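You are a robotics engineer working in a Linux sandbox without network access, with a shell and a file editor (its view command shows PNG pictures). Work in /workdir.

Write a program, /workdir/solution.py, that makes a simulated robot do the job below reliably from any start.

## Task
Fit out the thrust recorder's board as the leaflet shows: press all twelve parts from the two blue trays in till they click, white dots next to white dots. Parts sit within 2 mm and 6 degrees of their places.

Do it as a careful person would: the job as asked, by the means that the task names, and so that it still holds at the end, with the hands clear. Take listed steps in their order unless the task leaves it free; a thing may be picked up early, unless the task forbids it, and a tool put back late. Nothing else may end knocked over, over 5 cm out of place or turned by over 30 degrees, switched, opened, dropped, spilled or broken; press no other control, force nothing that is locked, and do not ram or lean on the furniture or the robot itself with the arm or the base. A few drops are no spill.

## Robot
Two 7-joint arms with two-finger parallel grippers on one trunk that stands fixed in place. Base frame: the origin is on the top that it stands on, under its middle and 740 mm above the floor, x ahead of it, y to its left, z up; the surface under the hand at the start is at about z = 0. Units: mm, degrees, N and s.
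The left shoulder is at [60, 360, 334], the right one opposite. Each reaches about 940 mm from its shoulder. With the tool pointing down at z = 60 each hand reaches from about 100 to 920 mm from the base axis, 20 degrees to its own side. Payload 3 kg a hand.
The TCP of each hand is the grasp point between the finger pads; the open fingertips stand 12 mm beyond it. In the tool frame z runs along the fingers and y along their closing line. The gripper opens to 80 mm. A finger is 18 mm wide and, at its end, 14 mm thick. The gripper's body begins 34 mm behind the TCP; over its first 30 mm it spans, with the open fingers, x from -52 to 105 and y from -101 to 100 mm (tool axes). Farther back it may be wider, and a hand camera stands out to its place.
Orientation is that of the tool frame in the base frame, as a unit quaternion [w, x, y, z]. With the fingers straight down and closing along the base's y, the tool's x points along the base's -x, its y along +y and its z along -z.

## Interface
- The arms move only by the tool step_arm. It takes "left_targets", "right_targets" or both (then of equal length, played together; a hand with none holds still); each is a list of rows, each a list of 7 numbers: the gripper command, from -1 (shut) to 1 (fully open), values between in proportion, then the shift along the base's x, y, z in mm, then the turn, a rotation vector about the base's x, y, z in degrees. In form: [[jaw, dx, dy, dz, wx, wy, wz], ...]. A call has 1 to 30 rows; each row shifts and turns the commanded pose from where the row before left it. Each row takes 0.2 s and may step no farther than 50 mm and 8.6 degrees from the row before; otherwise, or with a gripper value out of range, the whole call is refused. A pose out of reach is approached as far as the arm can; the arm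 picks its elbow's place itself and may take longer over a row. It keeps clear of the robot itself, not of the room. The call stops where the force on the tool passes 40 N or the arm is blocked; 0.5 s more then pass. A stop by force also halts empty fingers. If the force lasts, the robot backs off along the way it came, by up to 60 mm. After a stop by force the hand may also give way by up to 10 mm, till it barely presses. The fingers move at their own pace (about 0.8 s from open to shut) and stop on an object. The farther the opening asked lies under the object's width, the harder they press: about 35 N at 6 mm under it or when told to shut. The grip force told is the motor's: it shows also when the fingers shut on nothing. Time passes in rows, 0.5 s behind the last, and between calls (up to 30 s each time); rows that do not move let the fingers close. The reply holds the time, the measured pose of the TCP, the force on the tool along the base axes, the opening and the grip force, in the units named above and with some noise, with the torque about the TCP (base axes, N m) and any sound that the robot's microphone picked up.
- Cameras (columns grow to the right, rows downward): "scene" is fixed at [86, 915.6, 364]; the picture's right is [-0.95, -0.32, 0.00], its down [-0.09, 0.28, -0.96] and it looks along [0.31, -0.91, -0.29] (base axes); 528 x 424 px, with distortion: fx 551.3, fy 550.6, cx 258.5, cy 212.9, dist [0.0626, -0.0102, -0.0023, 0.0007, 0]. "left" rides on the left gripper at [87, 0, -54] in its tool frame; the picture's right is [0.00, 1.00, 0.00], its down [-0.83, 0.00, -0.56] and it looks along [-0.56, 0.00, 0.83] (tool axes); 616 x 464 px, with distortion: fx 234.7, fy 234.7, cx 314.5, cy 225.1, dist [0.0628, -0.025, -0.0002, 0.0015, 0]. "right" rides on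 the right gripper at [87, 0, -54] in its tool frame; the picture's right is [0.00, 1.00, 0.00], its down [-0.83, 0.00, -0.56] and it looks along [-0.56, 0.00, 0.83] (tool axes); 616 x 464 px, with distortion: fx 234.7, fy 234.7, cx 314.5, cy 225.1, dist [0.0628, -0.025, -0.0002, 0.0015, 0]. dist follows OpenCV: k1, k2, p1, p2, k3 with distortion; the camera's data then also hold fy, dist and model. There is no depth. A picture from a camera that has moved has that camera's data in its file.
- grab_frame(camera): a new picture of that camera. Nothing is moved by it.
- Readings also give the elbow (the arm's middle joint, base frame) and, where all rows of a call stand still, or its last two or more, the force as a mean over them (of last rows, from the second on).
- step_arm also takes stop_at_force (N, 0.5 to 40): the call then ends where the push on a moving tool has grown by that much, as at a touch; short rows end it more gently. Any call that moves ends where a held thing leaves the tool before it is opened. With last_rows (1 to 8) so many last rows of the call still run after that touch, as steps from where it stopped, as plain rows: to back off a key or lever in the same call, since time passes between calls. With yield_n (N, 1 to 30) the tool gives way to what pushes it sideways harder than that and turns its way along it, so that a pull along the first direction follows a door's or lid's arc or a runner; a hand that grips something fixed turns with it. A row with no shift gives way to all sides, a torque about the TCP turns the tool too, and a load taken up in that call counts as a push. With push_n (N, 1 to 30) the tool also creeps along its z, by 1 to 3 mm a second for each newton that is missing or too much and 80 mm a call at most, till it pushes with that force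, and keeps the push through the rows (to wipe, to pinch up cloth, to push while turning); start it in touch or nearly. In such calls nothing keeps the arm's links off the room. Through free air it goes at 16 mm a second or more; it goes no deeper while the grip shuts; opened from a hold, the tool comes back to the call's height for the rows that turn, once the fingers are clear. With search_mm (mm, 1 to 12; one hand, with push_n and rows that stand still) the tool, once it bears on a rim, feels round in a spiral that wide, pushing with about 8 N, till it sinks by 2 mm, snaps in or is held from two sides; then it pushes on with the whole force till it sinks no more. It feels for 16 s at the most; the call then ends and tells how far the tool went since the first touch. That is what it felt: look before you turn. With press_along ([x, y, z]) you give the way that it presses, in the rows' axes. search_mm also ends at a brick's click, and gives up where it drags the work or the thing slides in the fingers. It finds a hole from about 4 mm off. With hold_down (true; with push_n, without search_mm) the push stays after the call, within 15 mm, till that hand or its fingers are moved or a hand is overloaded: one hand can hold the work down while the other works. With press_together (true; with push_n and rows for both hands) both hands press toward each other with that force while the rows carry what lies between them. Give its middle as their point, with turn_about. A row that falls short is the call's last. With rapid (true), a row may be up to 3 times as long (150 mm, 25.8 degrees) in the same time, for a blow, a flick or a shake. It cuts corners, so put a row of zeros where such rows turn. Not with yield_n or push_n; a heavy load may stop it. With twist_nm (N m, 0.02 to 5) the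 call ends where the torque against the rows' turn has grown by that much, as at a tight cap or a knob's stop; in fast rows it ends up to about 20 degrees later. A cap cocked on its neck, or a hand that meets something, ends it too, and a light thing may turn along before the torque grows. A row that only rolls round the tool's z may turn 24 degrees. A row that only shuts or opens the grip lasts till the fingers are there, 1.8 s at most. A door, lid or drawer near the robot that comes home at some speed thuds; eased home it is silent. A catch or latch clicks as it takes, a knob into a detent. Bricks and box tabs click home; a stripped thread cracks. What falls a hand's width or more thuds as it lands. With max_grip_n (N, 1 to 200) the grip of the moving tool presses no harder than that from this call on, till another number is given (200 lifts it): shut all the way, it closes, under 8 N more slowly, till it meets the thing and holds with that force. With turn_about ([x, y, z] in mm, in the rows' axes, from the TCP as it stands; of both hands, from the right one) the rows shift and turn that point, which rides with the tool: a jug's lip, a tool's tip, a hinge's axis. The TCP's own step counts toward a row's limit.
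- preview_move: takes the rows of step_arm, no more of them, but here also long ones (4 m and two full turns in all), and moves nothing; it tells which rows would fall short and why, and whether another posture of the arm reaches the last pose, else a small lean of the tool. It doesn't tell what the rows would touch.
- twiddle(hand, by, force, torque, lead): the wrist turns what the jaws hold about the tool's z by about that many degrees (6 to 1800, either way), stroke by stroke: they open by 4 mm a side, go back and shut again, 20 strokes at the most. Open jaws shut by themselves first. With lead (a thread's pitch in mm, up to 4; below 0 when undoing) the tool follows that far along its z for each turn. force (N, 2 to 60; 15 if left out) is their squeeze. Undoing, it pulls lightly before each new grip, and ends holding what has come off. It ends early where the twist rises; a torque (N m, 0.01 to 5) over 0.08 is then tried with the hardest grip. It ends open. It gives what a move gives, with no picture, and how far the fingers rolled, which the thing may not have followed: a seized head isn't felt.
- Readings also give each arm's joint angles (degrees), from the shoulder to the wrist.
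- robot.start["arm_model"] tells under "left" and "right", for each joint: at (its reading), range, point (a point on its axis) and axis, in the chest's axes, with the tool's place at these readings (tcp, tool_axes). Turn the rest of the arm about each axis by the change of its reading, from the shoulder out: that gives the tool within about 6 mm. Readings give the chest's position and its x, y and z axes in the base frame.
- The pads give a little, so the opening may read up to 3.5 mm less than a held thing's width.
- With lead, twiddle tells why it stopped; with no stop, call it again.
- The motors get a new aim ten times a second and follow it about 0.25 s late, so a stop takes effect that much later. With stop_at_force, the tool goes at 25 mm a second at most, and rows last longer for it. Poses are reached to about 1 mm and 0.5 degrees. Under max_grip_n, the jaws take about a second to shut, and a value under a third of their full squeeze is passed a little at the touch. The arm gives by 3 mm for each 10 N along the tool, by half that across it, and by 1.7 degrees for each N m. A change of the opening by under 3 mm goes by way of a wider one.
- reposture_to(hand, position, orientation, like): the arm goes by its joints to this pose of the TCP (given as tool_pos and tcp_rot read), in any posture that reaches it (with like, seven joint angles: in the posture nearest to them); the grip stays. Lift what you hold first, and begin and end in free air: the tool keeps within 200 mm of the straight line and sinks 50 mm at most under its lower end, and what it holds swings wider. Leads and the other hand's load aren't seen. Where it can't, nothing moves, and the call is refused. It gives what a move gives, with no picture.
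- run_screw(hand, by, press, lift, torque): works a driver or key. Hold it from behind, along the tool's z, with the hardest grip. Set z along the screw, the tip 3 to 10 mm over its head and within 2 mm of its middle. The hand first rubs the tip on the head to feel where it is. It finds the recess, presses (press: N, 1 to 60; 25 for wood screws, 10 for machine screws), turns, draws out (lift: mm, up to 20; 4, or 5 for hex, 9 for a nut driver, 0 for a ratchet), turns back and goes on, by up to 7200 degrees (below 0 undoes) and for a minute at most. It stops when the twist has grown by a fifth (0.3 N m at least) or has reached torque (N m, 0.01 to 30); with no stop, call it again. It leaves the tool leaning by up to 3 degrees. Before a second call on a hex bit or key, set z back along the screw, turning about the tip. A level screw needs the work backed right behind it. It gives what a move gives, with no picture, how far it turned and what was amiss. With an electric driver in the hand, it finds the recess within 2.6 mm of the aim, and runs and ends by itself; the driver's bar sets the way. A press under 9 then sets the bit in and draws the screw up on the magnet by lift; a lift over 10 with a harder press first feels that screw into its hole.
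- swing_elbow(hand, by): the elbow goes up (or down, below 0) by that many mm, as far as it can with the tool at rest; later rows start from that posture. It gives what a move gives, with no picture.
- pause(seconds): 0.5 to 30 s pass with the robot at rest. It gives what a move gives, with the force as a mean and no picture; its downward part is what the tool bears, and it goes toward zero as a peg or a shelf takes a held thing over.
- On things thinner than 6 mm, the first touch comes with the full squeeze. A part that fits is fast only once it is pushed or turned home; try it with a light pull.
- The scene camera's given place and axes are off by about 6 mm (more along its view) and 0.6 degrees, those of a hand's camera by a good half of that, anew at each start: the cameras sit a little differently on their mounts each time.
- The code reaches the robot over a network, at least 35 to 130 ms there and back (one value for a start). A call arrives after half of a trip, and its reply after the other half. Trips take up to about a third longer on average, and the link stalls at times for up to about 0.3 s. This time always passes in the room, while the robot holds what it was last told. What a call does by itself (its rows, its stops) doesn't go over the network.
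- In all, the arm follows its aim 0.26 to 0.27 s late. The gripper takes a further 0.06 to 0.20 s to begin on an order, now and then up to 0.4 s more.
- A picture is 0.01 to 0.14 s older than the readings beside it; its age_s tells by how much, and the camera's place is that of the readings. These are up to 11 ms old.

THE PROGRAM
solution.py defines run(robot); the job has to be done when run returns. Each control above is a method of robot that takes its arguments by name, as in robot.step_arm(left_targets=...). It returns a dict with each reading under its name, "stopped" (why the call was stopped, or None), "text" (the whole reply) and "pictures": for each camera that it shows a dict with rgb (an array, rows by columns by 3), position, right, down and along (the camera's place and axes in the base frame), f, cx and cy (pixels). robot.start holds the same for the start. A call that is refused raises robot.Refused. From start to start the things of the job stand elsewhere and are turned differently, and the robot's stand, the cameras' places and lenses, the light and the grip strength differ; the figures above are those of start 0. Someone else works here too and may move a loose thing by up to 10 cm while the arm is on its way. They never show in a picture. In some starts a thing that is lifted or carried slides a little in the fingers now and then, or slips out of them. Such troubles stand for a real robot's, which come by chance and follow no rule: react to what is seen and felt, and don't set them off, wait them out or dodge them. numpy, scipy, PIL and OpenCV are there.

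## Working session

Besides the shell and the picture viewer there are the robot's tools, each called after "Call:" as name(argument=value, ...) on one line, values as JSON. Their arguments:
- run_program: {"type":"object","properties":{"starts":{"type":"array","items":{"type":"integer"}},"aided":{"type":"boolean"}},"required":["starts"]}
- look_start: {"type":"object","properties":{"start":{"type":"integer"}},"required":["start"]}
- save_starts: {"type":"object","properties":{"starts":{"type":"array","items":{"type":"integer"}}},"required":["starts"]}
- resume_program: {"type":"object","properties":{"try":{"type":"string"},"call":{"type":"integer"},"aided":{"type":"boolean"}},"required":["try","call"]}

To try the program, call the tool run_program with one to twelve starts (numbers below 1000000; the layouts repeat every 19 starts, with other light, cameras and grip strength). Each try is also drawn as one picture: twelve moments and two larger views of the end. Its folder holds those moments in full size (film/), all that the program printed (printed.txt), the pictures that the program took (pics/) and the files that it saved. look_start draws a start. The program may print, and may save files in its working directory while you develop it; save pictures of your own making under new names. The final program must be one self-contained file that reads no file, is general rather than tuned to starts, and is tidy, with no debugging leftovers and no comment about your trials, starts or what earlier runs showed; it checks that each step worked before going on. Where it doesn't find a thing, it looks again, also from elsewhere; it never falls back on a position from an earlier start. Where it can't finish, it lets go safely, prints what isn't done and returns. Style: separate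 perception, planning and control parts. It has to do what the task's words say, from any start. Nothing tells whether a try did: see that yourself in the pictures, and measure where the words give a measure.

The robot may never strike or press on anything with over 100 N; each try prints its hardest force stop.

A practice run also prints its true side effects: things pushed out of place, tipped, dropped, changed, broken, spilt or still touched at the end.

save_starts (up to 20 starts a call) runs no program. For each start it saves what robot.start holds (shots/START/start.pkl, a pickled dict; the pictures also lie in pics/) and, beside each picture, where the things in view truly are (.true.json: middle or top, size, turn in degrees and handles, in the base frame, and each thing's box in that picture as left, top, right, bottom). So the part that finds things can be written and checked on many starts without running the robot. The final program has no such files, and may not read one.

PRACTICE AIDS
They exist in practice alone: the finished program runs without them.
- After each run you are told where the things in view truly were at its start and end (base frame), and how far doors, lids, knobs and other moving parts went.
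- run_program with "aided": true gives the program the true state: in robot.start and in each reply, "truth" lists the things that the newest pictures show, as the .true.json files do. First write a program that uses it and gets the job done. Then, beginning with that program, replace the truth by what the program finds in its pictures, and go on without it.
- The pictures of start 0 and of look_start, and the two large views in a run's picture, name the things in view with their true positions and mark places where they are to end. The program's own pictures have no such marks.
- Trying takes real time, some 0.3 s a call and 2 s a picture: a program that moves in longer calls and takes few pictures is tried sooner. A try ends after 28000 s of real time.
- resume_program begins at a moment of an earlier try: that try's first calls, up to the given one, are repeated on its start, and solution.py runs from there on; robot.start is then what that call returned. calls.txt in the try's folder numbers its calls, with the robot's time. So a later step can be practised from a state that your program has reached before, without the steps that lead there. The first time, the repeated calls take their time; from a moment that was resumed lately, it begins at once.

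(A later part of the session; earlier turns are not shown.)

```bash
cd /workdir; cat src/s_scout.py src/c_things.py
```

```text
# ======================================================================================================================
# Control: looking about
# ======================================================================================================================

class Scout:
    """Takes the cameras to where they are needed and keeps the scene up to date."""

    SURE_LIKENESS, LEAST_LIKENESS = .32, .2

    def __init__(self, hands, scene):
        self.hands, self.scene = hands, scene
        self.has_bearings, self.surveys = False, 0

    def view_from(self, hand, poses):
        """A view from the first of the poses that the hand can get to, in a list; an empty one if it gets to none."""
        for pose in poses:
            if self.hands.reaches(hand, pose) and self.hands.try_travel(self.hands.engage(hand), pose, room=4.):
                return [self.hands.arms[hand].look()]
        return []

    def views_from_above(self, places):
        """Views from above places (y, x): first by the hand that is at work, then by the other; each from the middle out."""
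        side = side_of(self.hands.active)
        return [view for y, x in sorted(places, key=lambda place: (side * place[0] <= 0, abs(place[0])))
                for view in self.view_from('left' if y > 0 else 'right', overhead_poses(y, x))]

    def plain(self, view):
        return in_plain_light(view, view.outline(BOARD_BASE, self.scene.board))

    def look_at(self, place, misfit, hands):
        """A close view of a place, from the direction with the least misfit that one of the hands can manage; or None."""
        tools = {hand: self.hands.arms[hand].pose for hand in hands}
        liked = min(hands, key=lambda hand: easiest_strain(hand, place) + .5 * (hand != self.hands.active))
        for hand, pose in itertools.islice(close_poses(self.scene, tools, place, misfit, liked), 60):
            for view in self.view_from(hand, [pose]):
                return self.plain(view)
        return None

    def spot_board(self, views):
        """Searches views from above for the board; tells whether one shows it clearly."""
        likeness, board = max((search_board(view, self.scene.seated) for view in views), key=first, default=(0, None))
        if likeness > (self.LEAST_LIKENESS + self.SURE_LIKENESS) / 2:
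            self.scene.board = board
        return likeness > self.SURE_LIKENESS

    def get_bearings(self):
        """Finds the board and the leaflet, and by the board each camera's true place on its hand."""
        views = []
        for ys in ((80, -80), (-200, 200), (0, 320)):
            views += self.views_from_above([(y, 390) for y in ys])
            if self.spot_board(views):
                break
        if self.scene.board is None:
            raise Setback('the board is nowhere to be seen')
        self.scene.note_leaflet(Overview(views, self.scene.board), np.array([15, 28, 15]))
        self.scene.note_room(self.scene.board.p[1] - 600, self.scene.board.p[1] + 600)
        for hand in (self.hands.active, other_hand(self.hands.active)):
            self.calibrate(hand)
        self.has_bearings = True

    def calibrate(self, hand):
        arm = self.hands.arms[hand]
        for _ in range(3):
            views = [view for poses in calibration_poses(hand, self.scene.board) for view in self.view_from(hand, poses)]
            table_z = self.feel_table_height(arm)
            if len(views) >= 3 and abs(table_z) < 3:
                eye, board, misfit = calibrate(views, arm.eye, self.scene.board.at_height(table_z))
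                if misfit < 2:
                    arm.eye, arm.table_z, self.scene.board = eye, board.p[2], board
                    return
            self.spot_board(self.view_from(hand, overhead_poses(self.scene.board.p[1])))
        raise Setback(f'the views of the {hand} camera do not agree')

    def feel_table_height(self, arm):
        """The table's height as this arm has it, by a light touch on the empty socket in the middle of the board."""
        socket = min(SOCKETS, key=lambda socket: norm(socket.seat.p))
        arm.set_opening(0)
        for tool in pushing_tools(self.scene, socket, arm.name, SOCKET_Z):
            if self.hands.try_travel(arm, *way_down(tool)):
                arm.follow(approach(tool)[:1], 15.)
                arm.feel(-22 * Z, 3.)
                arm.play(arm.still(2))
                height = arm.pose.p[2] - FINGER_REACH - SOCKET_Z
                arm.leave()
                return height
        return 0.

    def survey(self):
        """Looks the whole table over."""
        views = self.views_from_above(survey_places(self.scene.board.p[1], self.surveys))
        self.surveys += 1
        if len(views) < 3:
            raise Setback('the table cannot be surveyed')
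        near = sorted(views, key=lambda view: norm(view.camera.p - self.scene.board.p))[:2]
        if not (self.follow_board(near[0]) or self.spot_board(near)):
            self.spot_board(views)
        self.scene.note_all(Overview(views, self.scene.board))

    def follow_board(self, view):
        """Refines the board's pose by a view; tells whether the view shows it about where it was."""
        likeness, board = track_board(view, self.scene.board, self.scene.seated)
        is_there = likeness > (self.LEAST_LIKENESS if norm(self.scene.board.twist_to(board)) < 3 else self.SURE_LIKENESS)
        if is_there:
            table_z = self.hands.arms[view.hand].table_z
            self.scene.board = fit_board(view, board.at_height(table_z), self.scene.seated)[0]
        return is_there

    def find(self, kind):
        """A loose part of a kind, looked at closely. If none is where the survey had one, the table is surveyed anew."""
        def rank(part):
            return not part.is_likely, self.scene.floor_at(part.place) < DECK_Z / 2, part.pose is None

        for is_fresh in (False, True):
            if is_fresh:
                self.survey()
            for part in sorted(self.scene.parts, key=rank):
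                if kind in part.kinds and part in self.scene.parts and not part.views and (is_fresh or part.is_likely):
                    self.examine(part)
                if part.views and part.kind is kind:
                    self.examine_round(part)
                    if part in self.scene.parts:
                        return part
        raise Setback(f'no {kind.name} is to be seen')

    def examine_round(self, part):
        """Looks closely at whatever lies so near a part that the fingers could meet it."""
        for other in list(self.scene.parts):
            if other in self.scene.parts and other.pose is None and other.is_likely and other.boxes().gap(part.boxes(), 30) < 25:
                self.examine(other)

    def examine(self, part):
        """Finds what a part is and how it lies, and the same for its neighbours. If nothing is there, it is struck off."""
        scene, hands, place = self.scene, list(SHOULDERS), part.place
        taken, views, finding = [], [], None
        while len(taken) < (4 if finding else 2) and len(views) < (2 if finding and finding.margin > .03 else 3):
            view = self.look_at(place, new_angle_on(place, finding, taken), hands)
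            if view is None:
                break
            taken, hands = taken + [view], [view.hand]
            better = recognise(part.kinds, views + [view], place, scene.floor_at(place), scene.known(part), 7 if finding else 10)
            if better:
                views, finding, place = views + [view], better, better.pose(better.kind.shape.middle)
        if len(views) < 2:
            scene.parts.remove(part)
            return
        scene.note_part(part, finding, views)
        for other in list(scene.parts):
            if other in scene.parts and other.pose is None and other.is_likely and norm(other.place - part.place) < 70:
                finding = recognise(other.kinds, views, other.place, scene.floor_at(other.place), scene.known())
                if finding:
                    scene.note_part(other, finding, [])

    def confirm(self, part, arm):
        """Makes sure, from just above a part, that it is still there; and finds its pose as this arm has it."""
        views = [view for view in part.views if view.hand == arm.name] + [self.plain(arm.look())]
        pose, strength = refit(part.kind, views, part.pose, self.scene.known(part), [2, 2, .3, .1, .1, 2])
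        if strength < .5 or norm(pose.p - part.pose.p) > 5:
            part.forget()
            raise Setback(f'the {part.kind.name} is no longer where it was')
        part.identify(part.kind, pose, views)

    def check_grip(self, arm, is_sideways=False):
        """Finds how the held part sits in the hand now. Gives the view, without the part."""
        view, load = arm.look(), arm.load
        load.grip = fit_grip(view.unmasked(), load.kind, load.grip, load.hold.side, is_sideways)
        return view.without(load.kind.shape, view.tool @ load.grip)

    def views_of_offered(self, arm, tool):
        """Takes a hand to just short of a pose at which it can take a part from the other. Gives two views on the way."""
        if self.hands.try_travel(arm, tool @ STAND_OFF, tool @ LOOK_CLOSE):
            self.hands.try_hop(arm, tool @ LOOK_ASKANCE, room=3.)
            view = arm.look()
            if arm.try_gliding([[tool @ BACK_OFF, tool @ LOOK_CLOSE]]):
                return [view.unmasked(), arm.look().unmasked()]
        raise Setback(f'the {arm.name} hand cannot get at what the other holds out')

    def shows_seated(self, view, socket):
        pose, known = self.scene.board @ socket.seat, self.scene.known(socket)
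        found, strength = refit(socket.kind, [view], pose, known, [2, 2, .3, .1, .1, 3])
        return strength > 0 and self.scene.is_at_seat(socket.kind, found, socket)

    def sees_seated(self, hand, socket, views):
        """Whether one of the views shows a part in its socket. In doubt the hand looks from further sides."""
        if any(self.shows_seated(view, socket) for view in views):
            return True
        place, taken = self.scene.board(socket.seat.p), views[-1:]
        while len(taken) < 3:
            view = self.look_at(place, new_angle_on(place, None, taken), [hand])
            if view is None:
                break
            self.follow_board(view)
            if self.shows_seated(view, socket):
                return True
            taken.append(view)
        return False

    def views_of_board(self, hand):
        """Finds the board anew, and gives close views of it from two sides."""
        self.spot_board(self.view_from(hand, overhead_poses(self.scene.board.p[1])))
        views = [view for poses in calibration_poses(hand, self.scene.board)[:2] for view in self.view_from(hand, poses)]
        return [self.plain(view) for view in views if self.follow_board(view)]


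# A part's frame: z up from the tips of its pins, x along its length, and its white dot toward -x, -y.
# The board's frame: z up from the table, x and y to the right and up as in the leaflet's picture from above.

PIN_LENGTH, BUZZER_DOT = 5., np.array([-3.37, -3.13, 0])
DECK_Z, SOCKET_Z, SHAFT_Z = 18., 24.5, 36.
MOST_TURN = 6.  # of a part in its socket
BOARD_SIZE = np.array([216., 146.])
TRAY_SIZE, TRAY_FLOOR_Z, TRAY_RIM_Z, TRAY_RIM_WIDTH = 220., 4., 14., 4.
FINGER_REACH, FINGER_WIDTH, FINGER_THICKNESS, FULL_OPENING = 12., 18., 14., 80.


class Kind:
    """A kind of part. `body` is the box that the fingers hold, `key` the turn after which it fits again."""

    def __init__(self, name, colour, solids, body, key=360, is_round=False, seat_z=SOCKET_Z - PIN_LENGTH):
        self.name, self.colour, self.shape = name, colour, Shape(solids)
        length, width, z0, z1 = body
        self.body = np.array([[-length / 2, -width / 2, z0], [length / 2, width / 2, z1]])
        self.key, self.is_round, self.seat_z = key, is_round, seat_z
        self.height = self.shape.bounds[1, 2]
        self.height_in_the_middle = max(solid.high[2] for solid in solids if solid.low[0] < 8 and solid.high[0] > -8)
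        self.radius = norm(np.ptp(self.shape.bounds, axis=0)) / 2
        self.is_flat = z1 - z0 < 3
        self.pins = [(solid.low + solid.high) / 2 for solid in solids if solid.faces[0][2][0] == 'pin']

    def spins(self):
        """The turns about its own axis after which the part looks and fits the same."""
        return [rot(Z * turn) for turn in range(0, 360, self.key)]

    def turn_between(self, one, two):
        return min(norm(rotvec(one.R @ spin @ two.R.T)) for spin in self.spins())

    def turn_of_outline(self, one, two):
        """As turn_between, but a round part's turn about its own axis doesn't count."""
        return angle_between(one.R[:, 2], two.R[:, 2]) if self.is_round else self.turn_between(one, two)


def pins(count, pitch, rows):
    return [block('pin', (k - (count - 1) / 2) * pitch, y, .7, .7, 0, PIN_LENGTH, plain=True)
            for k in range(count) for y in rows]


def dotted(solid, x, y, rise=0.):
    return solid.mark('dot', circle(x, y, solid.high[2] + rise, 1.75), Z)


def module(name, colour, length, width, pin_count, fittings):
    rows = (2.5 - width / 2, width / 2 - 2.5)
    solids = pins(pin_count, 2.54, rows)
    solids += [block('black', 0, y, length - 5, 2.5, PIN_LENGTH, 7.5, plain=True) for y in rows]
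    solids += [dotted(block(colour, 0, 0, length - .1, width - .1, 7.5, 9.1), 2.4 - length / 2, 2.3 - width / 2)]
    solids += [block(material, x, 0, a, b, 9.1, 9.1 + rise) for material, x, a, b, rise in fittings]
    return Kind(name, colour, solids, (length, width, 7.5, 9.1))


def buzzer_body():
    return dotted(drum('black', 0, 0, 6.8, 5.3, 14.9), *BUZZER_DOT[:2], .45).mark('metal', circle(0, 0, 15, 1.2), Z)


def plug_body():
    body = dotted(block('green', 0, 0, 20.8, 11.6, 5, 19.8), -8.1, -3.6)
    for x in (np.arange(4) - 1.5) * 5.1:
        body.mark('green', circle(x, 1.4, 19.8, 1.9), Z)
        body.mark('hole', rectangle([x, -5.8, 10.9], 1.55 * X, 2.15 * Z), -Y)
    return body


AMPLIFIER = module('amplifier', 'green', 30, 20, 9, [('black', 0, 10, 5.1, 1.6), ('tan', 10, 3.1, 6, 1.5)])
CURRENT = module('current module', 'red', 26, 18, 8, [('black', 2, 10.4, 8.2, 3.5), ('metal', 10, 3, 8, 1.8)])
CLOCK = module('clock module', 'purple', 24, 22, 7, [('metal', 2, 13.1, 11.9, 3.4)])
DISPLAY = module('display', 'teal', 42, 26, 14, [('glass', 1.6, 33.5, 15.7, 2.3)])
PROCESSOR = module('processor', 'blue', 44, 19, 15,
                   [('metal', -17.8, 8, 7.6, 3.8), ('black', 2.9, 7, 7, 1.2), ('white', 12.9, 4, 5, 2)])
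RELAY = Kind('relay', 'orange', pins(3, 6.2, (-5.4, 5.4)) + [dotted(block('orange', 0, 0, 18.8, 15.4, 5.5, 20.4), -6.4, -4.9)],
             (19, 15.5, 5.5, 20.5))
BUZZER = Kind('buzzer', 'black', pins(2, 6.2, (0,)) + [buzzer_body()], (14, 14, 5, 15), is_round=True)
PLUG = Kind('terminal plug', 'green', pins(4, 5.1, (0,)) + [plug_body()], (21, 12, 5, 20))
FUSE = Kind('fuse', 'yellow', [block('metal', x, 0, 4.7, .8, 0, 5.5, plain=True) for x in (-4.7, 4.7)]
            + [block('yellow', 0, 0, 18.3, 3.6, 5.5, 15.3), block('yellow', 0, 0, 19, 5, 15.3, 17.2)],
            (19, 5, 5.5, 17.2), key=180)
KNOB = Kind('knob', 'metal', [drum('ribs', 0, 0, 8.5, 0, 12.6), drum('cap', 0, 0, 8.1, 12.6, 14.6)],
            (17, 17, 0, 14.6), key=15, is_round=True, seat_z=26.)
KINDS = (AMPLIFIER, CURRENT, FUSE, CLOCK, PROCESSOR, RELAY, BUZZER, DISPLAY, PLUG, KNOB)


class Socket:
    """A place on the board: `shape` is what stands there, `seat` the pose of the part once it is home."""

    def __init__(self, label, kind, x, y, material=None, length=0., rows=(0,), dot=None):
        self.label, self.kind, self.seat = label, kind, Pose([x, y, kind.seat_z])
        if material is None:
            solids = [block('metal', x, y, 12, 12, DECK_Z, SOCKET_Z), drum('metal', x, y, 3, SOCKET_Z, 34.5, 12)]
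        else:
            solids = [block(material, x, y + row, length, 4.85, DECK_Z, SOCKET_Z).mark(
                'gold', rectangle([x, y + row, SOCKET_Z], (length / 2 - 2.4) * X, Y), Z) for row in rows]
        if dot:
            solids.append(Solid('white', [(circle(x - dot[0], y - dot[1], DECK_Z, 1.75), Z, 'mark')]))
        self.shape = Shape(solids)
        self.fitted = Shape([solid for solid in solids if solid.high[2] <= SOCKET_Z]
                            + [solid.shifted(self.seat.p) for solid in kind.shape.solids if solid.high[2] > 5.6])


def double_socket(label, kind, x, y):
    length, width = np.ceil(2 * kind.body[1, :2])
    return Socket(label, kind, x, y, 'black', length - 1.6, (2.5 - width / 2, width / 2 - 2.5),
                  (length / 2 + 3, width / 2 + 1))


SOCKETS = (  # in the order of the leaflet's steps
    double_socket('THRUST', AMPLIFIER, -68, 44),
    double_socket('TORQUE', AMPLIFIER, -22, 44),
    Socket('FUSE', FUSE, 70, 44, 'white', 19),
    double_socket('CURRENT', CURRENT, 24, 44),
    double_socket('CLOCK', CLOCK, -14, 0),
    double_socket('CPU', PROCESSOR, -66, 0),
    double_socket('RELAY', RELAY, 30, 0),
    Socket('BUZZER', BUZZER, -6, -44, 'black', 11.4, dot=(8, 7)),
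    double_socket('DISPLAY', DISPLAY, -60, -44),
    Socket('MOTOR', PLUG, 74, 0, 'green', 20.4, dot=(13.5, 7)),
    Socket('POWER', PLUG, 74, -44, 'green', 20.4, dot=(13.5, 7)),
    Socket('MENU', KNOB, 33, -44),
)
DECK = Shape([block('deck', 0, 0, 208, 138, 16.4, DECK_Z)])
BOARD_BASE = Shape([block('metal', 0, 0, *BOARD_SIZE, 0, DECK_Z)])
TRAY = Shape([block('tray', 0, 0, TRAY_SIZE, TRAY_SIZE, 0, TRAY_FLOOR_Z)]
             + [block('tray', *(axis * sign * (TRAY_SIZE - TRAY_RIM_WIDTH) / 2),
                      *(TRAY_SIZE - axis * (TRAY_SIZE - TRAY_RIM_WIDTH)), TRAY_FLOOR_Z, TRAY_RIM_Z)
                for axis in np.eye(2) for sign in (1, -1)])
TRAY_STANDS = (Shape([block('tray', 60 * sign, 42 * sign, 24, 9, TRAY_FLOOR_Z, 11.5) for sign in (1, -1)]),
               Shape([block('tray', 60 * sign, -42 * sign, 9, 24, TRAY_FLOOR_Z, 11.5) for sign in (1, -1)]))
LEAFLET_WIDTH, LEAFLET_DEPTH, LEAFLET_LEAN = 420., 193., Pose(R=rot(Y * 31))
LEAFLET = Shape([block('white', 90, 0, 180, LEAFLET_WIDTH, 0, 310)])


def finger_solids(opening):
    """The two fingers in the tool's frame: tip, middle and root."""
    pieces = ((0, FINGER_THICKNESS, FINGER_WIDTH, -9, FINGER_REACH), (6, 21, 20, -22, -9), (8, 28, 22, -36, -22))
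    return [block('hand', 0, side * (opening / 2 + (inner + outer) / 2), width, outer - inner, z0, z1)
            for side in (-1, 1) for inner, outer, width, z0, z1 in pieces]


HAND_SOLIDS = [block('hand', 0, 0, 42, 204, -108, -34), block('hand', -36, 0, 32, 36, -84, -37),
               block('hand', 97, 0, 36, 34, -82, -46), block('hand', 52, 0, 60, 12, -102, -70)]
WRIST_SOLIDS = [block('hand', 0, 0, 100, 100, -270, -108)]


class Paint:
    """How a material looks: its usual colour, how much shading changes it, and how much white glare it may add."""

    def __init__(self, colour, shading=.25, glare=.05, tint=.07):
        self.colour = np.array(colour, np.float32)
        spread = shading ** 2 * np.outer(colour, colour) + glare ** 2 + np.diag((tint * self.colour) ** 2 + .015 ** 2)
        self.root = np.linalg.cholesky(np.linalg.inv(spread)).astype(np.float32)

    def likelihood(self, image):
        return np.exp(-.5 * (((image - self.colour) @ self.root) ** 2).sum(-1)) * np.prod(np.diag(self.root)) / 15.75


WOOD_HUE = np.float32([1.32, 1, .65])
PAINTS = {
    'white': Paint((.9, .88, .85), .2, .02, .05), 'dot': Paint((.9, .88, .85), .25, .02, .05),
    'metal': Paint((.74, .71, .7), .1, .24, .04),
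    'cap': Paint((.71, .68, .64), .05, .22, .03), 'ribs': Paint((.33, .28, .23), .3, .05, .2),
    'black': Paint((.22, .21, .2), .05, .08, .07), 'glass': Paint((.16, .16, .17), .05, .12, .03),
    'pin': Paint((.5, .42, .28), .35, .07, .15), 'hole': Paint((.18, .27, .18), .4, .04, .12),
    'gold': Paint((.36, .33, .24), .33, .07, .2), 'tan': Paint((.64, .53, .35), .19, .04, .04),
    'green': Paint((.29, .54, .33), .2, .08, .05), 'red': Paint((.62, .27, .25), .2, .15, .03),
    'blue': Paint((.26, .34, .59), .17, .08, .03), 'purple': Paint((.39, .29, .49), .15, .09, .05),
    'teal': Paint((.27, .5, .49), .23, .13, .03), 'orange': Paint((.84, .44, .24), .24, .1, .03),
    'yellow': Paint((.86, .72, .23), .25, .13, .03), 'deck': Paint((.47, .32, .22), .2, .06, .04),
    'tray': Paint((.52, .64, .73), .2, .07, .02), 'wood': Paint((.62, .47, .31), .2, .05, .02),
}
```

```bash
cd /workdir; cat src/m_room.py
```

```text
# ======================================================================================================================
# Planning: what stands where
# ======================================================================================================================

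class Boxes:
    """A set of boxes, each with its middle, its axes (as columns) and its half sizes."""

    def __init__(self, middles=(), axes=(), halves=()):
        self.middles, self.halves = np.reshape(middles, (-1, 3)), np.reshape(halves, (-1, 3))
        self.axes = np.reshape(axes, (-1, 3, 3))
        self.extents = np.einsum('nij,nj->ni', abs(self.axes), self.halves)

    @classmethod
    def between(cls, low, high, margin=0.):
        low, high = np.reshape(low, (-1, 3)), np.reshape(high, (-1, 3))
        return cls((low + high) / 2, [np.eye(3)] * len(low), (high - low) / 2 + margin)

    @classmethod
    def round(cls, shape, margin=0.):
        return cls.between(shape.low, shape.high, margin)

    @classmethod
    def column(cls, place, radius, z0, z1, count=3):
        return cls([[*place[:2], (z0 + z1) / 2]] * count, [rot(Z * 180 * step / count) for step in range(count)],
                   [[radius, radius * np.tan(np.pi / 2 / count), (z1 - z0) / 2]] * count)

    @classmethod
    def rod(cls, start, end, radius=2.):
        return cls((start + end) / 2, least_turn(Z, end - start), [radius, radius, norm(end - start) / 2])

    def at(self, *poses):
        """The set at a pose, or a copy of it at each of several."""
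        return Boxes([pose(self.middles) for pose in poses], [pose.R @ self.axes for pose in poses],
                     [self.halves] * len(poses))

    def __add__(self, other):
        return Boxes(*(np.concatenate(pair) for pair in zip((self.middles, self.axes, self.halves),
                                                            (other.middles, other.axes, other.halves))))

    def bottom(self):
        return float((self.middles - self.extents)[:, 2].min())

    def distances(self, points):
        """How far each of the points is from the nearest box."""
        inside = points.reshape(1, -1, 3) @ self.axes - self.middles[:, None] @ self.axes
        return np.linalg.norm(np.maximum(abs(inside) - self.halves[:, None], 0), axis=2).min(0).reshape(points.shape[:-1])

    def gap(self, other, enough=10.):
        """A lower bound of the distance between the two sets, up to `enough`; below zero where they overlap."""
        apart = abs(self.middles[:, None] - other.middles) - self.extents[:, None] - other.extents
        i, j = np.nonzero(apart.max(2) < enough)
        if not len(i):
            return enough
        one, two = self.axes[i].transpose(0, 2, 1), other.axes[j].transpose(0, 2, 1)
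        lines = np.concatenate([one, two, np.cross(one[:, :, None], two[:, None]).reshape(-1, 9, 3)], axis=1)
        lengths = np.linalg.norm(lines, axis=2)
        gaps = (abs(lines @ (self.middles[i] - other.middles[j])[..., None])
                - abs(lines @ self.axes[i]) @ self.halves[i][..., None]
                - abs(lines @ other.axes[j]) @ other.halves[j][..., None])[..., 0]
        return min(enough, float(np.where(lengths > .05, gaps / np.maximum(lengths, .05), -np.inf).max(1).min()))


SHOULDERS = {'left': np.array([60., 360, 334]), 'right': np.array([60., -360, 334])}
# The trunk and the columns under the shoulders, with the margin that the robot keeps round them.
ROBOT_BOXES = sum((Boxes.column(shoulder, radius, z0, z1, 8) for shoulder in SHOULDERS.values()
                   for radius, z0, z1 in ((85, 0, 400), (102, 40, 90))), Boxes.between([-100, -50, 0], [50, 50, 900]))
HAND_BOXES = Boxes.round(Shape(HAND_SOLIDS), 2.) + Boxes.round(Shape(WRIST_SOLIDS), 5.)
FAR_HALF = Boxes.between([545, -2000, 0], [2000, 2000, 300])  # kept clear of till it is known what stands there
CLUTTER_HEIGHT = 80.


@functools.lru_cache(maxsize=None)
def hand_boxes(opening):
    return Boxes.round(Shape(finger_solids(opening))) + HAND_BOXES


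def boxes_over(mask, chart, height, band=10):
    """Boxes of one height that cover a mask on a chart."""
    lows, highs = [], []
    for column in range(0, mask.shape[1], band):
        steps = np.flatnonzero(np.diff(np.r_[0, mask[:, column:column + band].any(1), 0]))
        for start, end in steps.reshape(-1, 2):
            used = column + np.flatnonzero(mask[start:end, column:column + band].any(0))
            lows.append(chart.places([used[0], start]))
            highs.append(chart.places([used[-1], end], height))
    return Boxes.between(lows, highs, 5.)


def standing_bounds(shape):
    """The bounds of what stands up from the deck in a socket's shape."""
    tall = shape.high[:, 2] > DECK_Z
    return shape.low[tall].min(0), shape.high[tall].max(0)


class Part:
    """A loose part: at first only a place and the kinds that it may be, after a close look its kind and pose."""

    def __init__(self, kinds, place, is_likely=True):
        self.kinds, self.place, self.is_likely = kinds, place, is_likely
        self.pose, self.views = None, []

    @property
    def kind(self):
        return self.kinds[0]

    def identify(self, kind, pose, views):
        self.kinds, self.place, self.is_likely = (kind,), pose(kind.shape.middle), True
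        self.pose, self.views = pose, views

    def forget(self, shift=0.):
        self.place, self.pose, self.views = self.place + shift * FLAT[:3], None, []

    def is_piece_of(self, other):
        """Whether this is only a spot on another part that has been looked at closely."""
        if other is self or other.pose is None or (self.pose and self.kind.radius >= other.kind.radius):
            return False
        return Boxes.column(self.place, 1, self.place[2] - 3, self.place[2] + 3).gap(other.boxes()) < 0

    def boxes(self):
        if self.pose is None:
            return Boxes.column(self.place, max(kind.radius for kind in self.kinds) + 2, 0, 26)
        return Boxes.between(*self.kind.shape.bounds, .3).at(self.pose)


class Scene:
    """All that is known about the table."""

    def __init__(self):
        self.board, self.leaflet, self.seated = None, None, []
        self.trays, self.parts = [], []
        self.free_span = np.array([-500., 500])  # between which y there is no wall; at first only what the robot fills
        self.standing, self.small = FAR_HALF, Boxes()

    @property
    def bulky(self):
        right, left = self.free_span
        walls = Boxes.between([[-900, left, 0], [-900, right - 500, 0]], [[900, left + 500, 2000], [900, right, 2000]])
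        return ROBOT_BOXES + walls + self.standing

    def note_room(self, right, left):
        self.free_span = np.array([min(self.free_span[0], right), max(self.free_span[1], left)])

    def note_leaflet(self, overview, margin):
        self.leaflet = overview.find_leaflet()
        self.standing = (Boxes.round(LEAFLET, margin).at(self.leaflet @ LEAFLET_LEAN)
                         + Boxes.between([LEAFLET_DEPTH + 15, -2000, 0], [600, 2000, 2000]).at(self.leaflet))

    def note_all(self, overview):
        """Takes in all that a new survey shows."""
        self.note_leaflet(overview, 4.)
        self.trays = overview.find_trays()
        self.small = Boxes()
        for tray in self.trays:
            stands, pose = overview.find_stands(tray)
            self.small += Boxes.between(TRAY.low[1:], TRAY.high[1:], .3).at(tray) + Boxes.round(stands, .3).at(pose)
        leaflet = grow(overview.covered_by(LEAFLET, self.leaflet @ LEAFLET_LEAN, 10), 2)
        board = grow(overview.footprint(BOARD_BASE, self.board), 2)
        trays = [grow(overview.footprint(TRAY, tray), 5) for tray in self.trays]
        bulk, clutter = overview.find_clutter(np.any([leaflet, grow(board, 5)] + trays, axis=0))
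        self.standing += boxes_over(clutter, overview.chart, CLUTTER_HEIGHT)
        self.note_room(*overview.find_table())
        weight = np.select([leaflet | bulk, grow(clutter, 5), board], [0, .2, .5], 1)
        self.parts = []  # so that the parts known so far aren't taken for background
        found = sorted(overview.find_parts(weight, self.known(), self.seated), key=first, reverse=True)
        self.parts = [Part(kinds, place, is_likely) for strength, kinds, place, is_likely in found
                      if strength > (.08 if is_likely else .2) and ROBOT_BOXES.distances(place) > 14]

    def note_part(self, part, finding, views):
        """Takes in a close look at a part. If it seems to lie about on the floor, it most likely does."""
        kind, pose = finding.kind, finding.pose
        height = lowest(kind, pose) - self.floor_at(pose(kind.shape.middle))
        part.identify(kind, pose.shifted(-.7 * height * Z * (height < 2.5)), views)
        self.parts = [one for one in self.parts if not any(one.is_piece_of(other) for other in self.parts)]

    def known(self, without=None):
        """The shapes and poses of the board and of the parts that have been looked at closely, but for one part."""
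        seated = [socket for socket in self.seated if socket is not without]
        return ([(shape, self.board) for shape in [BOARD_BASE, DECK] + board_shapes(seated)]
                + [(part.kind.shape, part.pose) for part in self.parts if part.pose and part is not without])

    def obstacles(self, without=None):
        """All that a hand must keep clear of, but for one part or socket. The table and the trays' floors are left out."""
        boxes = self.bulky + self.small
        if self.board:
            bounds = np.array([BOARD_BASE.bounds] + [standing_bounds(shape) for socket, shape
                                                     in zip(SOCKETS, board_shapes(self.seated)) if socket is not without])
            boxes += Boxes.between(bounds[:, 0], bounds[:, 1]).at(self.board)
        return sum((part.boxes() for part in self.parts if part.is_likely and part is not without), boxes)

    def is_at_seat(self, kind, pose, socket):
        """Whether a part at this pose stands in a socket, be it home or not."""
        seat = self.board @ socket.seat
        return norm((pose.p - seat.p)[:2]) < 2.5 and kind.turn_between(pose, seat) < MOST_TURN + 2 * (kind is KNOB)

    def floor_at(self, place):
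        """The height of what a part at this place would stand on."""
        def is_over(shape, pose):
            return bool((abs(pose.inv()(place)[:2]) < shape.bounds[1, :2]).all())

        on_tray = any(is_over(TRAY, tray) for tray in self.trays)
        return self.board.p[2] + (DECK_Z if is_over(BOARD_BASE, self.board) else TRAY_FLOOR_Z if on_tray else 0)


# ======================================================================================================================
# Planning: ways for the hands
# ======================================================================================================================

DOWN = np.diag([-1., 1, -1])
WRIST_MIDDLE, WRIST_RANGE = {'left': -45., 'right': 45.}, 160.
NEAREST_REACH, FARTHEST_REACH = 252., 790.


def side_of(hand):
    return np.sign(SHOULDERS[hand][1])


def other_hand(hand):
    return 'left' if hand == 'right' else 'right'


def hand_turn(yaw, tilt=0., roll=0.):
    """The tool's axes: fingers down, tilted with the camera's side down, rolled with one finger down, and turned."""
    return rot(Z * yaw) @ rot(X * roll) @ rot(-Y * tilt) @ DOWN


def yaw_of(pose):
    return heading(pose.R[:, 1]) - 90


def bearing(hand, point):
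    return heading(point - SHOULDERS[hand])


def wrist_turn(hand, pose):
    """How far the wrist is turned from the middle of its range."""
    return wrap(yaw_of(pose) - bearing(hand, pose.p) - WRIST_MIDDLE[hand])


def radius_of(hand, pose):
    """How far the wrist stands out from the shoulder, as seen from above."""
    return norm((pose.p - 200 * pose.R[:, 2] - SHOULDERS[hand])[:2])


def strain(hand, pose):
    """How awkward a pose is for an arm: nothing in the middle of its reach, infinite beyond it."""
    radius, turn = radius_of(hand, pose), abs(wrist_turn(hand, pose))
    if not NEAREST_REACH < radius < FARTHEST_REACH or turn > WRIST_RANGE or pose.p[0] < 30:
        return np.inf
    return (turn / 130) ** 4 + max(0, 310 - radius) / 30 + max(0, radius - 560) / 100


def easiest_strain(hand, place):
    return min(3., strain(hand, Pose(place, hand_turn(bearing(hand, place) + WRIST_MIDDLE[hand]))))


def straight(start, marks, pace=25., turn=8.):
    """Poses, close together, on the straight ways from mark to mark."""
    poses = []
    for mark in marks:
        twist = start.twist_to(mark)
        count = int(np.ceil(max(norm(twist[:3]) / pace, norm(twist[3:]) / turn, 1)))
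        poses += [start.nudged(twist * step / count) for step in range(1, count + 1)]
        start = mark
    return poses


def tops(hand, pose, height):
    """The poses at a height that a hand may rise to: straight up, back along its fingers, or away from the shoulders."""
    rise = height - pose.p[2]
    if rise < 3:
        return [pose]
    away = pose
    for name, shoulder in SHOULDERS.items():
        out = (away.p - 200 * away.R[:, 2] - shoulder) * FLAT[:3]
        away = away.shifted(unit(out) * max(0, (330 if name == hand else 240) - norm(out)))
    return [top.at_height(height) for top in (pose, pose @ Pose(-rise * Z), away)]


class Navigator:
    """Finds ways for an arm. Near the table its tool glides straight; higher up the arm swings by its joints."""

    HEIGHTS = (110., 200., 330.)  # from where swings start and where they end
    DETOURS = (np.random.default_rng(0).normal(size=(60, 7)) * np.linspace(0, 32, 60)[:, None]
               * [1, 1, .5, 1, .5, 1, .5])

    def __init__(self, hand, linkage, body, obstacles, bulky):
        self.hand, self.linkage, self.body, self.obstacles, self.bulky = hand, linkage, body, obstacles, bulky

    def hand_room(self, poses):
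        boxes = self.body.at(*poses)
        return min(boxes.gap(self.obstacles, 21.), boxes.bottom() - 20)

    def link_room(self, postures):
        balls = self.linkage.balls(postures)
        return np.minimum(self.bulky.distances(balls), balls[..., 2] - 15).min(1) - self.linkage.LINK_RADIUS

    def margins(self, postures):
        """For each posture: the room for its links, the play of its joints and its agility."""
        return np.c_[self.link_room(postures), self.linkage.play(postures), self.linkage.agility(postures)]

    def hand_gets_through(self, start, marks):
        """Whether the hand keeps 8 mm clear on a glide, or else as clear as at its ends."""
        needed = min(8., self.hand_room([start]) - .5, self.hand_room(marks[-1:]) - .5)
        return self.hand_room(straight(start, marks, 15., 4.)) > needed

    def glide(self, postures, start, marks):
        """What those of the postures come to in which the arm can follow its tool from mark to mark."""
        postures = np.reshape(postures, (-1, 7))
        if not len(postures):
            return postures
        needed, are_fine = np.minimum(self.margins(postures) - [3, 1, .01], [0, 1, .06]), True
        for pose in straight(start, marks):
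            postures, are_there = self.linkage.solve(postures, pose, 3)
            are_fine &= are_there & (self.margins(postures) > needed).all(1)
        return postures[are_fine]

    def short_ways(self, posture, start, goal, onward):
        """Glides to a goal that is near, straight or up and over, from which the arm can glide on."""
        twist = start.twist_to(goal)
        if norm(twist[:3]) < 130 and norm(twist[3:]) < 50:
            for marks in ([goal], [pose.at_height(max(pose.p[2], 85)) for pose in (start, goal)] + [goal]):
                if self.hand_gets_through(start, marks) and len(self.glide(posture, start, [*marks, *onward])):
                    yield marks

    def exits(self, posture, start, height):
        """Glides up to a height."""
        for top in tops(self.hand, start, height):
            if top is not start and self.hand_gets_through(start, [top]) and len(self.glide(posture, start, [top])):
                yield [top]

    def entries(self, goal, onward, height):
        """Postures at a height from which the arm can glide down to a goal and on from there; the easiest first."""
        end, *back = [goal, *onward][::-1]
        postures = self.linkage.postures_for(end)
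        if len(postures):
            postures = postures[(self.margins(postures) > [4, 2, .07]).all(1)]
            postures = postures[np.argsort(self.linkage.awkwardness(postures))]
        easy, cramped = [], []  # the robot seldom swings to where a joint is near its end, or the hand near its body
        for top in tops(self.hand, goal, height):
            if not easy and self.hand_gets_through(goal, [top]):
                is_roomy = self.body.at(top).gap(ROBOT_BOXES, 21.) > 20
                for posture in self.glide(postures, end, back + [top]):
                    (easy if is_roomy and self.linkage.play(posture) > 11 else cramped).append(posture)
        return unlike(easy + cramped)

    def can_swing(self, one, two):
        """Whether all keeps clear as the joints go evenly from one posture to another, and the tool doesn't stray far."""
        postures = np.linspace(one, two, int(abs(two - one).max() / 3) + 3)
        tools = self.linkage.tools(postures)
        places, rooms = np.array([tool.p for tool in tools]), self.link_room(postures)
        strays = np.linalg.norm(places - np.linspace(places[0], places[-1], len(places)), axis=1)
        return (strays.max() < 170 and places[:, 2].min() > places[[0, -1], 2].min() - 30
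                and rooms.min() > min(10, rooms[[0, -1]].min() - 2)
                and self.hand_room(tools) > min(20, self.hand_room([tools[0], tools[-1]]) - 1))

    def swings(self, one, two):
        """The postures by which the arm can swing from one posture to another; none if no way is found."""
        if self.can_swing(one, two):
            return [two]
        stops = (one + two) / 2 + self.DETOURS
        for stop in stops[(self.margins(stops) > [10, 5, .05]).all(1)]:
            if self.hand_room(self.linkage.tools(stop)) > 20 and self.can_swing(one, stop) and self.can_swing(stop, two):
                return [stop, two]
        return []


def unlike(postures):
    """The first few of the postures that differ clearly from each other."""
    kept = []
    for posture in postures:
        if len(kept) < 3 and all(abs(posture - other).max() > 20 for other in kept):
            kept.append(posture)
    return kept
```

```bash
cd /workdir; cat src/o_holds.py src/p_plans.py
```

```text
# ======================================================================================================================
# Planning: how to hold a part
# ======================================================================================================================

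PLAYS = (4., 3., 2.)  # how much room each finger may be given as it comes down beside a part


class Hold:
    """A way to hold a part from one side: the tool's pose in its frame, the width held, the openings before and after."""

    def __init__(self, side, tool, least_width, width, play, cost):
        self.side, self.tool, self.cost = side, tool, cost
        self.least_width, self.width = least_width, width  # these differ where the fuse's blades may meet a finger
        self.opening, self.letting_go = int(round(width + 2 * play)), int(round(width + 4))


def extent(kind, direction):
    """Half the size of a part's body along a direction of its own frame."""
    half = np.ptp(kind.body, axis=0) / 2
    if kind.is_round:
        return half[0] * norm(direction[:2]) + half[2] * abs(direction[2])
    return half @ abs(direction)


def upper_side(kind, pose):
    """The side of a part that faces up, as a direction in its own frame."""
    up = pose.R[2]
    if kind.is_round and abs(up[2]) < .7:
        return unit(up * [1, 1, 0])
    axis = abs(up * [1, 1, 1 + .6 * kind.is_flat]).argmax()
    return np.eye(3)[axis] * np.sign(up[axis])


def closing_lines(kind, side):
    """The directions in which the fingers can close when they come from that side."""
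    if abs(side[2]) > .7:
        return [rot(Z * turn)[:, 1] for turn in range(0, 360, 15 if kind.is_round else 90)]
    return [np.cross(side, Z), np.cross(Z, side), Z, -Z]


def hold_at(kind, side, line, bite, slide=0., tilt=0., play=4., cost=0.):
    """Fingers that come from a side, close along a line and reach `bite` past the body's near face."""
    across = np.cross(side, line)
    turn = np.array([across, line, -side]).T @ rot(-Y * tilt)
    lowest_corner = FINGER_REACH * abs(turn[:, 2] @ side) + FINGER_WIDTH / 2 * abs(turn[:, 0] @ side)
    place = (kind.body.mean(0) + side * (extent(kind, side) - bite + lowest_corner)
             + across * (slide - 9 * turn[:, 2] @ across))
    width = 2 * extent(kind, line)
    if abs(line[2]) > .7 and not kind.pins:
        place, width = place - Z * (kind.body[:, 2].mean() - kind.height / 2), kind.height
    return Hold(side, Pose(place, turn), 2 * extent(kind, line), width, play, cost)


def bites(kind, side, line=Y):
    """How far the fingers may reach down a part, the firmest first. They never squeeze on pins, which stick in the pads."""
    if abs(line[2]) > .7 and kind.pins:
        above_pins = extent(kind, side) - max(side[:2] @ pin[:2] for pin in kind.pins) - 1.8
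        return [above_pins] * int(above_pins > 3)
    if kind.is_flat and abs(side[2]) > .7:
        return [3.4] if side[2] > 0 else [4.3, 2.6]
    full = 2 * extent(kind, side) - (1.5 if abs(side[2]) > .7 else .9)
    shallow = (9.5,) if kind.is_round and abs(side[2]) < .7 else (6.5, 3.8)
    return [min(full, 12.)] + [bite for bite in shallow if bite < full - 1]


def dot_cost(kind, side, line):
    """The buzzer can spin in the fingers, so it is best held with its dot toward the hand's camera."""
    return max(0, angle_between(BUZZER_DOT, np.cross(side, line)) - 25) / 35 if kind is BUZZER and side[2] > .7 else 0.


def holds(kind, side, tilts, farthest):
    """The holds on a part from one side with these tilts, off its middle by so much at most; the best first."""
    found = []
    for line in closing_lines(kind, side):
        room = extent(kind, np.cross(side, line))
        steps = [step for step in (3, 6, 9, 13) if step <= min(farthest, room + 2 * (not kind.is_round))]
        slides = [0] + steps + [-step for step in steps]
        for (rank, bite), slide, tilt, play in itertools.product(enumerate(bites(kind, side, line)), slides, tilts, PLAYS):
            cost = (rank + abs(slide) / 4 + abs(tilt) / 12 + (4 - play) / 1.5 + 4 * (abs(line[2]) > .7)
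                    + (extent(kind, line) > room + 1) * (2 if room < 4 else .5) + dot_cost(kind, side, line))
            deeper = kind.is_flat * (side[2] > .7) * min(abs(tilt) / 12, 3)
            found.append(hold_at(kind, side, line, bite + deeper, slide, tilt, play, cost))
    return sorted(found, key=lambda hold: hold.cost)


def handover_holds(kind, side):
    """Pairs of holds for turning a part pins-down: one hand has it from the given side, the other takes it from above."""
    pairs, half = [], extent(kind, Z)
    for line, flip, play in itertools.product(closing_lines(kind, side), (1, -1), PLAYS):
        if abs(line[2]) > .7:
            continue
        cost = (4 - play) / 1.5 + dot_cost(kind, Z, flip * line) / 2
        if kind.is_flat:
            givers = [hold_at(kind, side, line, bite, play=play) for bite in bites(kind, side)] * int(side[2] < -.7)
            taker = hold_at(kind, Z, flip * np.cross(Z, line), bites(kind, Z)[0])
        else:
            taker = hold_at(kind, Z, flip * line, half - .5)
            if side[2] < -.7:
                givers = [hold_at(kind, side, line, half - 1, play=play)]
            else:
                camera_up = np.cross(side, line)[2]
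                givers = [hold_at(kind, side, line, bites(kind, side)[0], -camera_up * (FINGER_WIDTH / 2 + 1), play=play)]
                cost += 2 * (camera_up > 0) + (taker.tool.R[:, 0] @ side > 0)
        for rank, giver in enumerate(givers):
            if HAND_BOXES.at(giver.tool).gap(HAND_BOXES.at(taker.tool)) > 2:
                giver.cost = cost + rank
                pairs.append((giver, taker))
    return sorted(pairs, key=lambda pair: pair[0].cost)


def meeting_poses(giver_hand, giver, taker):
    """Poses of a part in mid-air at which the two hands, leaning toward each other, could both hold it."""
    one, two = -giver.tool.R[:, 2], -taker.tool.R[:, 2]
    toward = unit(one - two)
    if norm(one + two) > .5:
        ups, heights = [unit(one + two)], (140, 220)
    else:
        cameras = giver.tool.R[:, 0] + taker.tool.R[:, 0]
        ups, heights = [unit(cameras if norm(cameras) > .5 else giver.tool.R[:, 0]) * sign for sign in (1, -1)], (200, 300)
    for spin, z, x, up in itertools.product((0, 25, -25, 50, -50), heights, (400, 350, 300), ups):
        outward = rot(Z * spin) @ Y * side_of(giver_hand)
        turn = np.array([outward, Z, np.cross(outward, Z)]).T @ np.array([toward, up, np.cross(toward, up)])
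        yield Pose([x, 0, z], turn)


# ======================================================================================================================
# Planning: what to do with a part. Each function gives its choices, the best first; the arm's reach is asked later.
# ======================================================================================================================

def approach(tool):
    """The poses by which a hand leaves a part that it has gripped: straight up, then back along its fingers."""
    lifted = tool.shifted(16 * Z)
    return [lifted, lifted.shifted(26 * unit(Z - tool.R[:, 2]))]


def way_down(tool):
    """The poses by which a hand comes down to a part: from where it may come to any way, to where it grips."""
    return approach(tool)[::-1] + [tool]


def room_for(tool, opening, obstacles, floor=0.):
    """How much room the open hand has at a pose and on its way there; below zero if it would touch something."""
    body = hand_boxes(opening)
    if body.at(tool).bottom() < floor + .3:
        return -1.
    room = body.at(tool).gap(obstacles)
    return room if room < 0 else min([room] + [body.at(pose).gap(obstacles) for pose in approach(tool)])


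def tightness(room):
    return np.inf if room < .4 else max(0., 3 - room) * .7


def pick_choices(scene, part, options):
    """Those of the holds that a hand can take on a part where it lies: (cost, hand, hold)."""
    obstacles, floor = scene.obstacles(part), lowest(part.kind, part.pose)
    choices, counts = [], collections.Counter()
    for hold in options:
        tool, turn = part.pose @ hold.tool, tuple(hold.tool.R.round(2).flat)
        strains = {hand: strain(hand, tool) for hand in SHOULDERS}
        if counts[turn] < 6 and min(strains.values()) < np.inf and tool.R[2, 2] < -.5:
            cost = hold.cost + tightness(room_for(tool, hold.opening, obstacles, floor))
            if cost < np.inf and hand_boxes(round(hold.least_width)).at(tool).gap(obstacles) < 0:
                continue  # something stands between a finger and the part
            counts[turn] += cost < np.inf
            choices += [(cost + strains[hand], hand, hold) for hand in SHOULDERS if cost + strains[hand] < np.inf]
    return sorted(choices, key=first)


def one_of_each_turn(choices):
    """The best choice for each hand and each way of turning it."""
    best = {}
    for choice in sorted(choices, key=first):
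        best.setdefault((choice[1], *choice[2].tool.R.round(2).flat), choice)
    return [choice[1:] for choice in best.values()]


def seat_choices(scene, socket, hand, grip, opening, coming_from=None):
    """The poses of the part, in the board's frame, at which a hand with that grip can seat it: (cost, pose)."""
    obstacles = scene.obstacles(socket)
    choices = []
    for spin in socket.kind.spins():
        seat = socket.seat @ Pose(R=spin)
        tool = scene.board @ seat @ grip.inv()
        cost = strain(hand, tool)
        if cost < np.inf:
            swing = abs(wrist_turn(hand, tool) - wrist_turn(hand, coming_from or tool))
            choices.append((cost + swing / 150 + tightness(room_for(tool, opening, obstacles) + .5), seat))
    return sorted((choice for choice in choices if choice[0] < np.inf), key=first)


def direct_plans(scene, part, socket, liked):
    """Ways for one hand to take an upright part and seat it: (hand, hold, the tool's pose at the socket)."""
    plans = []
    for cost, hand, hold in pick_choices(scene, part, holds(part.kind, Z, (0, 12, -12), 3))[:60]:
        for more, seat in seat_choices(scene, socket, hand, hold.tool.inv(), hold.letting_go)[:1]:
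            plans.append((cost + more + .7 * (hand != liked), hand, hold, scene.board @ seat @ hold.tool))
    return one_of_each_turn(plans)[:12]


def handover_plans(scene, part, socket):
    """Ways to turn a part pins-down between the hands: (first hand, its hold, the other's hold, where they meet, seats)."""
    pairs = dict(handover_holds(part.kind, upper_side(part.kind, part.pose)))
    obstacles, plans = scene.obstacles(part), []
    for cost, hand, giver in pick_choices(scene, part, list(pairs)):
        taker, other = pairs[giver], other_hand(hand)
        seats = seat_choices(scene, socket, other, taker.tool.inv(), taker.letting_go)[:1]
        if not seats and not (part.kind.is_flat or part.kind.is_round or part.kind is RELAY):
            continue
        meetings = (meeting for meeting in meeting_poses(hand, giver, taker) if all(
            abs(wrist_turn(name, meeting @ hold.tool)) < WRIST_RANGE
            and (hand_boxes(hold.opening) + HAND_BOXES.at(Pose([-20, 0, -80]))).at(meeting @ hold.tool).gap(obstacles) > 8
            for name, hold in ((hand, giver), (other, taker))))
        ends = [scene.board @ seat @ taker.tool for _, seat in seats]
        for rank, meeting in enumerate(itertools.islice(meetings, 0, 24, 3)):
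            plans.append((cost + (seats[0][0] if seats else 4) + rank, hand, giver, taker, meeting, ends))
    return [plan[1:] for plan in sorted(plans, key=first)[:40]]


def move_plans(scene, part):
    """Any way at all to take a part, so as to put it down where there is more room: (hand, hold)."""
    options = holds(part.kind, upper_side(part.kind, part.pose), (0, 12, -12, 22, -22, 33, -33, 45, -45, 56, -56), 13)
    return one_of_each_turn(pick_choices(scene, part, options))[:30]


def resting_tools(scene, hand, tool, kind, grip, hold):
    """Poses of the tool at which a held part lies level at a roomy place, with the side up that the hand came from."""
    rest = least_turn(hold.side, Z) if hold.side[2] > -.7 else rot(X * 180)
    obstacles, spots = scene.obstacles(), []
    for x, y in itertools.product(range(190, 470, 20), range(-330, 340, 20)):
        spot = np.array([x, y + scene.board.p[1] / 2, 0.])
        if (Boxes.column(spot, kind.radius + 24, 0, 50) + Boxes.column(spot, 115, 55, 130)).gap(obstacles, 1.) > 0:
            spots.append((sum(easiest_strain(name, spot) for name in SHOULDERS) + norm((spot - tool.p)[:2]) / 300, spot))
    for _, spot in sorted(spots, key=first)[:40:4]:
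        choices = []
        for turn in range(0, 360, 45):
            lying = Pose(R=rot(Z * (heading(scene.board.R[:, 0]) + turn)) @ rest)
            lying = lying.shifted(spot - lying(kind.shape.middle) * FLAT[:3] + Z * (scene.floor_at(spot) - lowest(kind, lying)))
            goal = lying @ grip.inv()
            if room_for(goal, hold.letting_go + 6, obstacles, -5) > 3:
                choices.append((strain(hand, goal) + abs(wrist_turn(hand, goal)) / 100 + abs(wrap(turn)) / 200, goal))
        yield from (goal for cost, goal in sorted(choices, key=first)[:2] if cost < np.inf)


def stands_on_edge(part):
    return part.kind.is_flat and abs(upper_side(part.kind, part.pose)[2]) < .7


def drag_shifts(part, obstacles):
    """Short shifts that would tip a module off its edge, or bring a part to more room, away from the shoulders."""
    away = min(((part.place - shoulder) * FLAT[:3] for shoulder in SHOULDERS.values()), key=norm)
    shifts = []
    for turn in range(0, 360, 15):
        shift = rot(Z * turn) @ X * 28
        rooms = [part.boxes().at(Pose(share * shift)).gap(obstacles, 20.) for share in (0, .3, .6, 1)]
        onto_pins = -part.pose.R[:, 2] @ shift * stands_on_edge(part)
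        if min(rooms[1:]) > min(rooms[0], 1.) - .5:
            shifts.append((rooms[-1] + unit(away) @ shift * (norm(away) < 270) + 4 * abs(onto_pins) + onto_pins, shift))
    return [shift for _, shift in sorted(shifts, key=first, reverse=True)]


def touches():
    """Ways to set the shut fingertips, or one open one, on something: (cost, opening, the tool's pose on the origin)."""
    for yaw, tilt, roll, finger in itertools.product(range(0, 360, 15), (0, 25, -25, -45, -56), (0, 12, -12, 25, -25),
                                                     (0, 1, -1)):
        turn, half = hand_turn(yaw, tilt, roll), FINGER_THICKNESS / (1 + abs(finger))
        tips = rectangle(FINGER_REACH * Z + finger * (FULL_OPENING / 2 + half) * Y, FINGER_WIDTH / 2 * X, half * Y) @ turn.T
        if finger * turn[2, 1] < .01:
            yield (abs(tilt) / 15 + abs(roll) / 8 + abs(finger), FULL_OPENING * abs(finger),
                   Pose(-tips[tips[:, 2] < tips[:, 2].min() + 1].mean(0), turn))


def drag_plans(scene, part):
    """Ways to draw a part along under the fingertips: (hand, opening, the tool's pose on the part, the shift)."""
    obstacles = scene.obstacles(part)
    with_floors = obstacles + Boxes.between(TRAY.low[0], TRAY.high[0]).at(*scene.trays)
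    middle = np.r_[part.pose(part.kind.body.mean(0))[:2], part.pose(part.kind.shape.corners)[:, 2].max()]
    plans, shifts = [], drag_shifts(part, obstacles)[:3]
    for (cost, opening, touch), (rank, shift), ahead in itertools.product(touches(), enumerate(shifts), (0, 3, 6)):
        tool = touch.shifted(middle + ahead * unit(shift))
        plans += [(cost + rank / 2 + ahead / 4 + strain(hand, tool), hand, opening, tool, shift) for hand in SHOULDERS]
    open_plans = ((hand, opening, tool, shift) for cost, hand, opening, tool, shift in sorted(plans, key=first)
                  if cost < np.inf and all(room_for(pose, opening, with_floors) > .5 for pose in (tool, tool.shifted(shift))))
    return itertools.islice(open_plans, 120)


def pushing_tools(scene, socket, hand, top):
    """Poses at which the shut fingertips rest on the middle of a socket's place, at that height above the table."""
    obstacles, choices = scene.obstacles(socket), []
    for turn in range(0, 360, 90):
        tool = scene.board @ Pose([*socket.seat.p[:2], top + FINGER_REACH], hand_turn(turn))
        choices.append((strain(hand, tool) + tightness(room_for(tool, 0, obstacles)) + turn % 180 / 30, tool))
    return [tool for cost, tool in sorted(choices, key=first) if cost < np.inf]
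```

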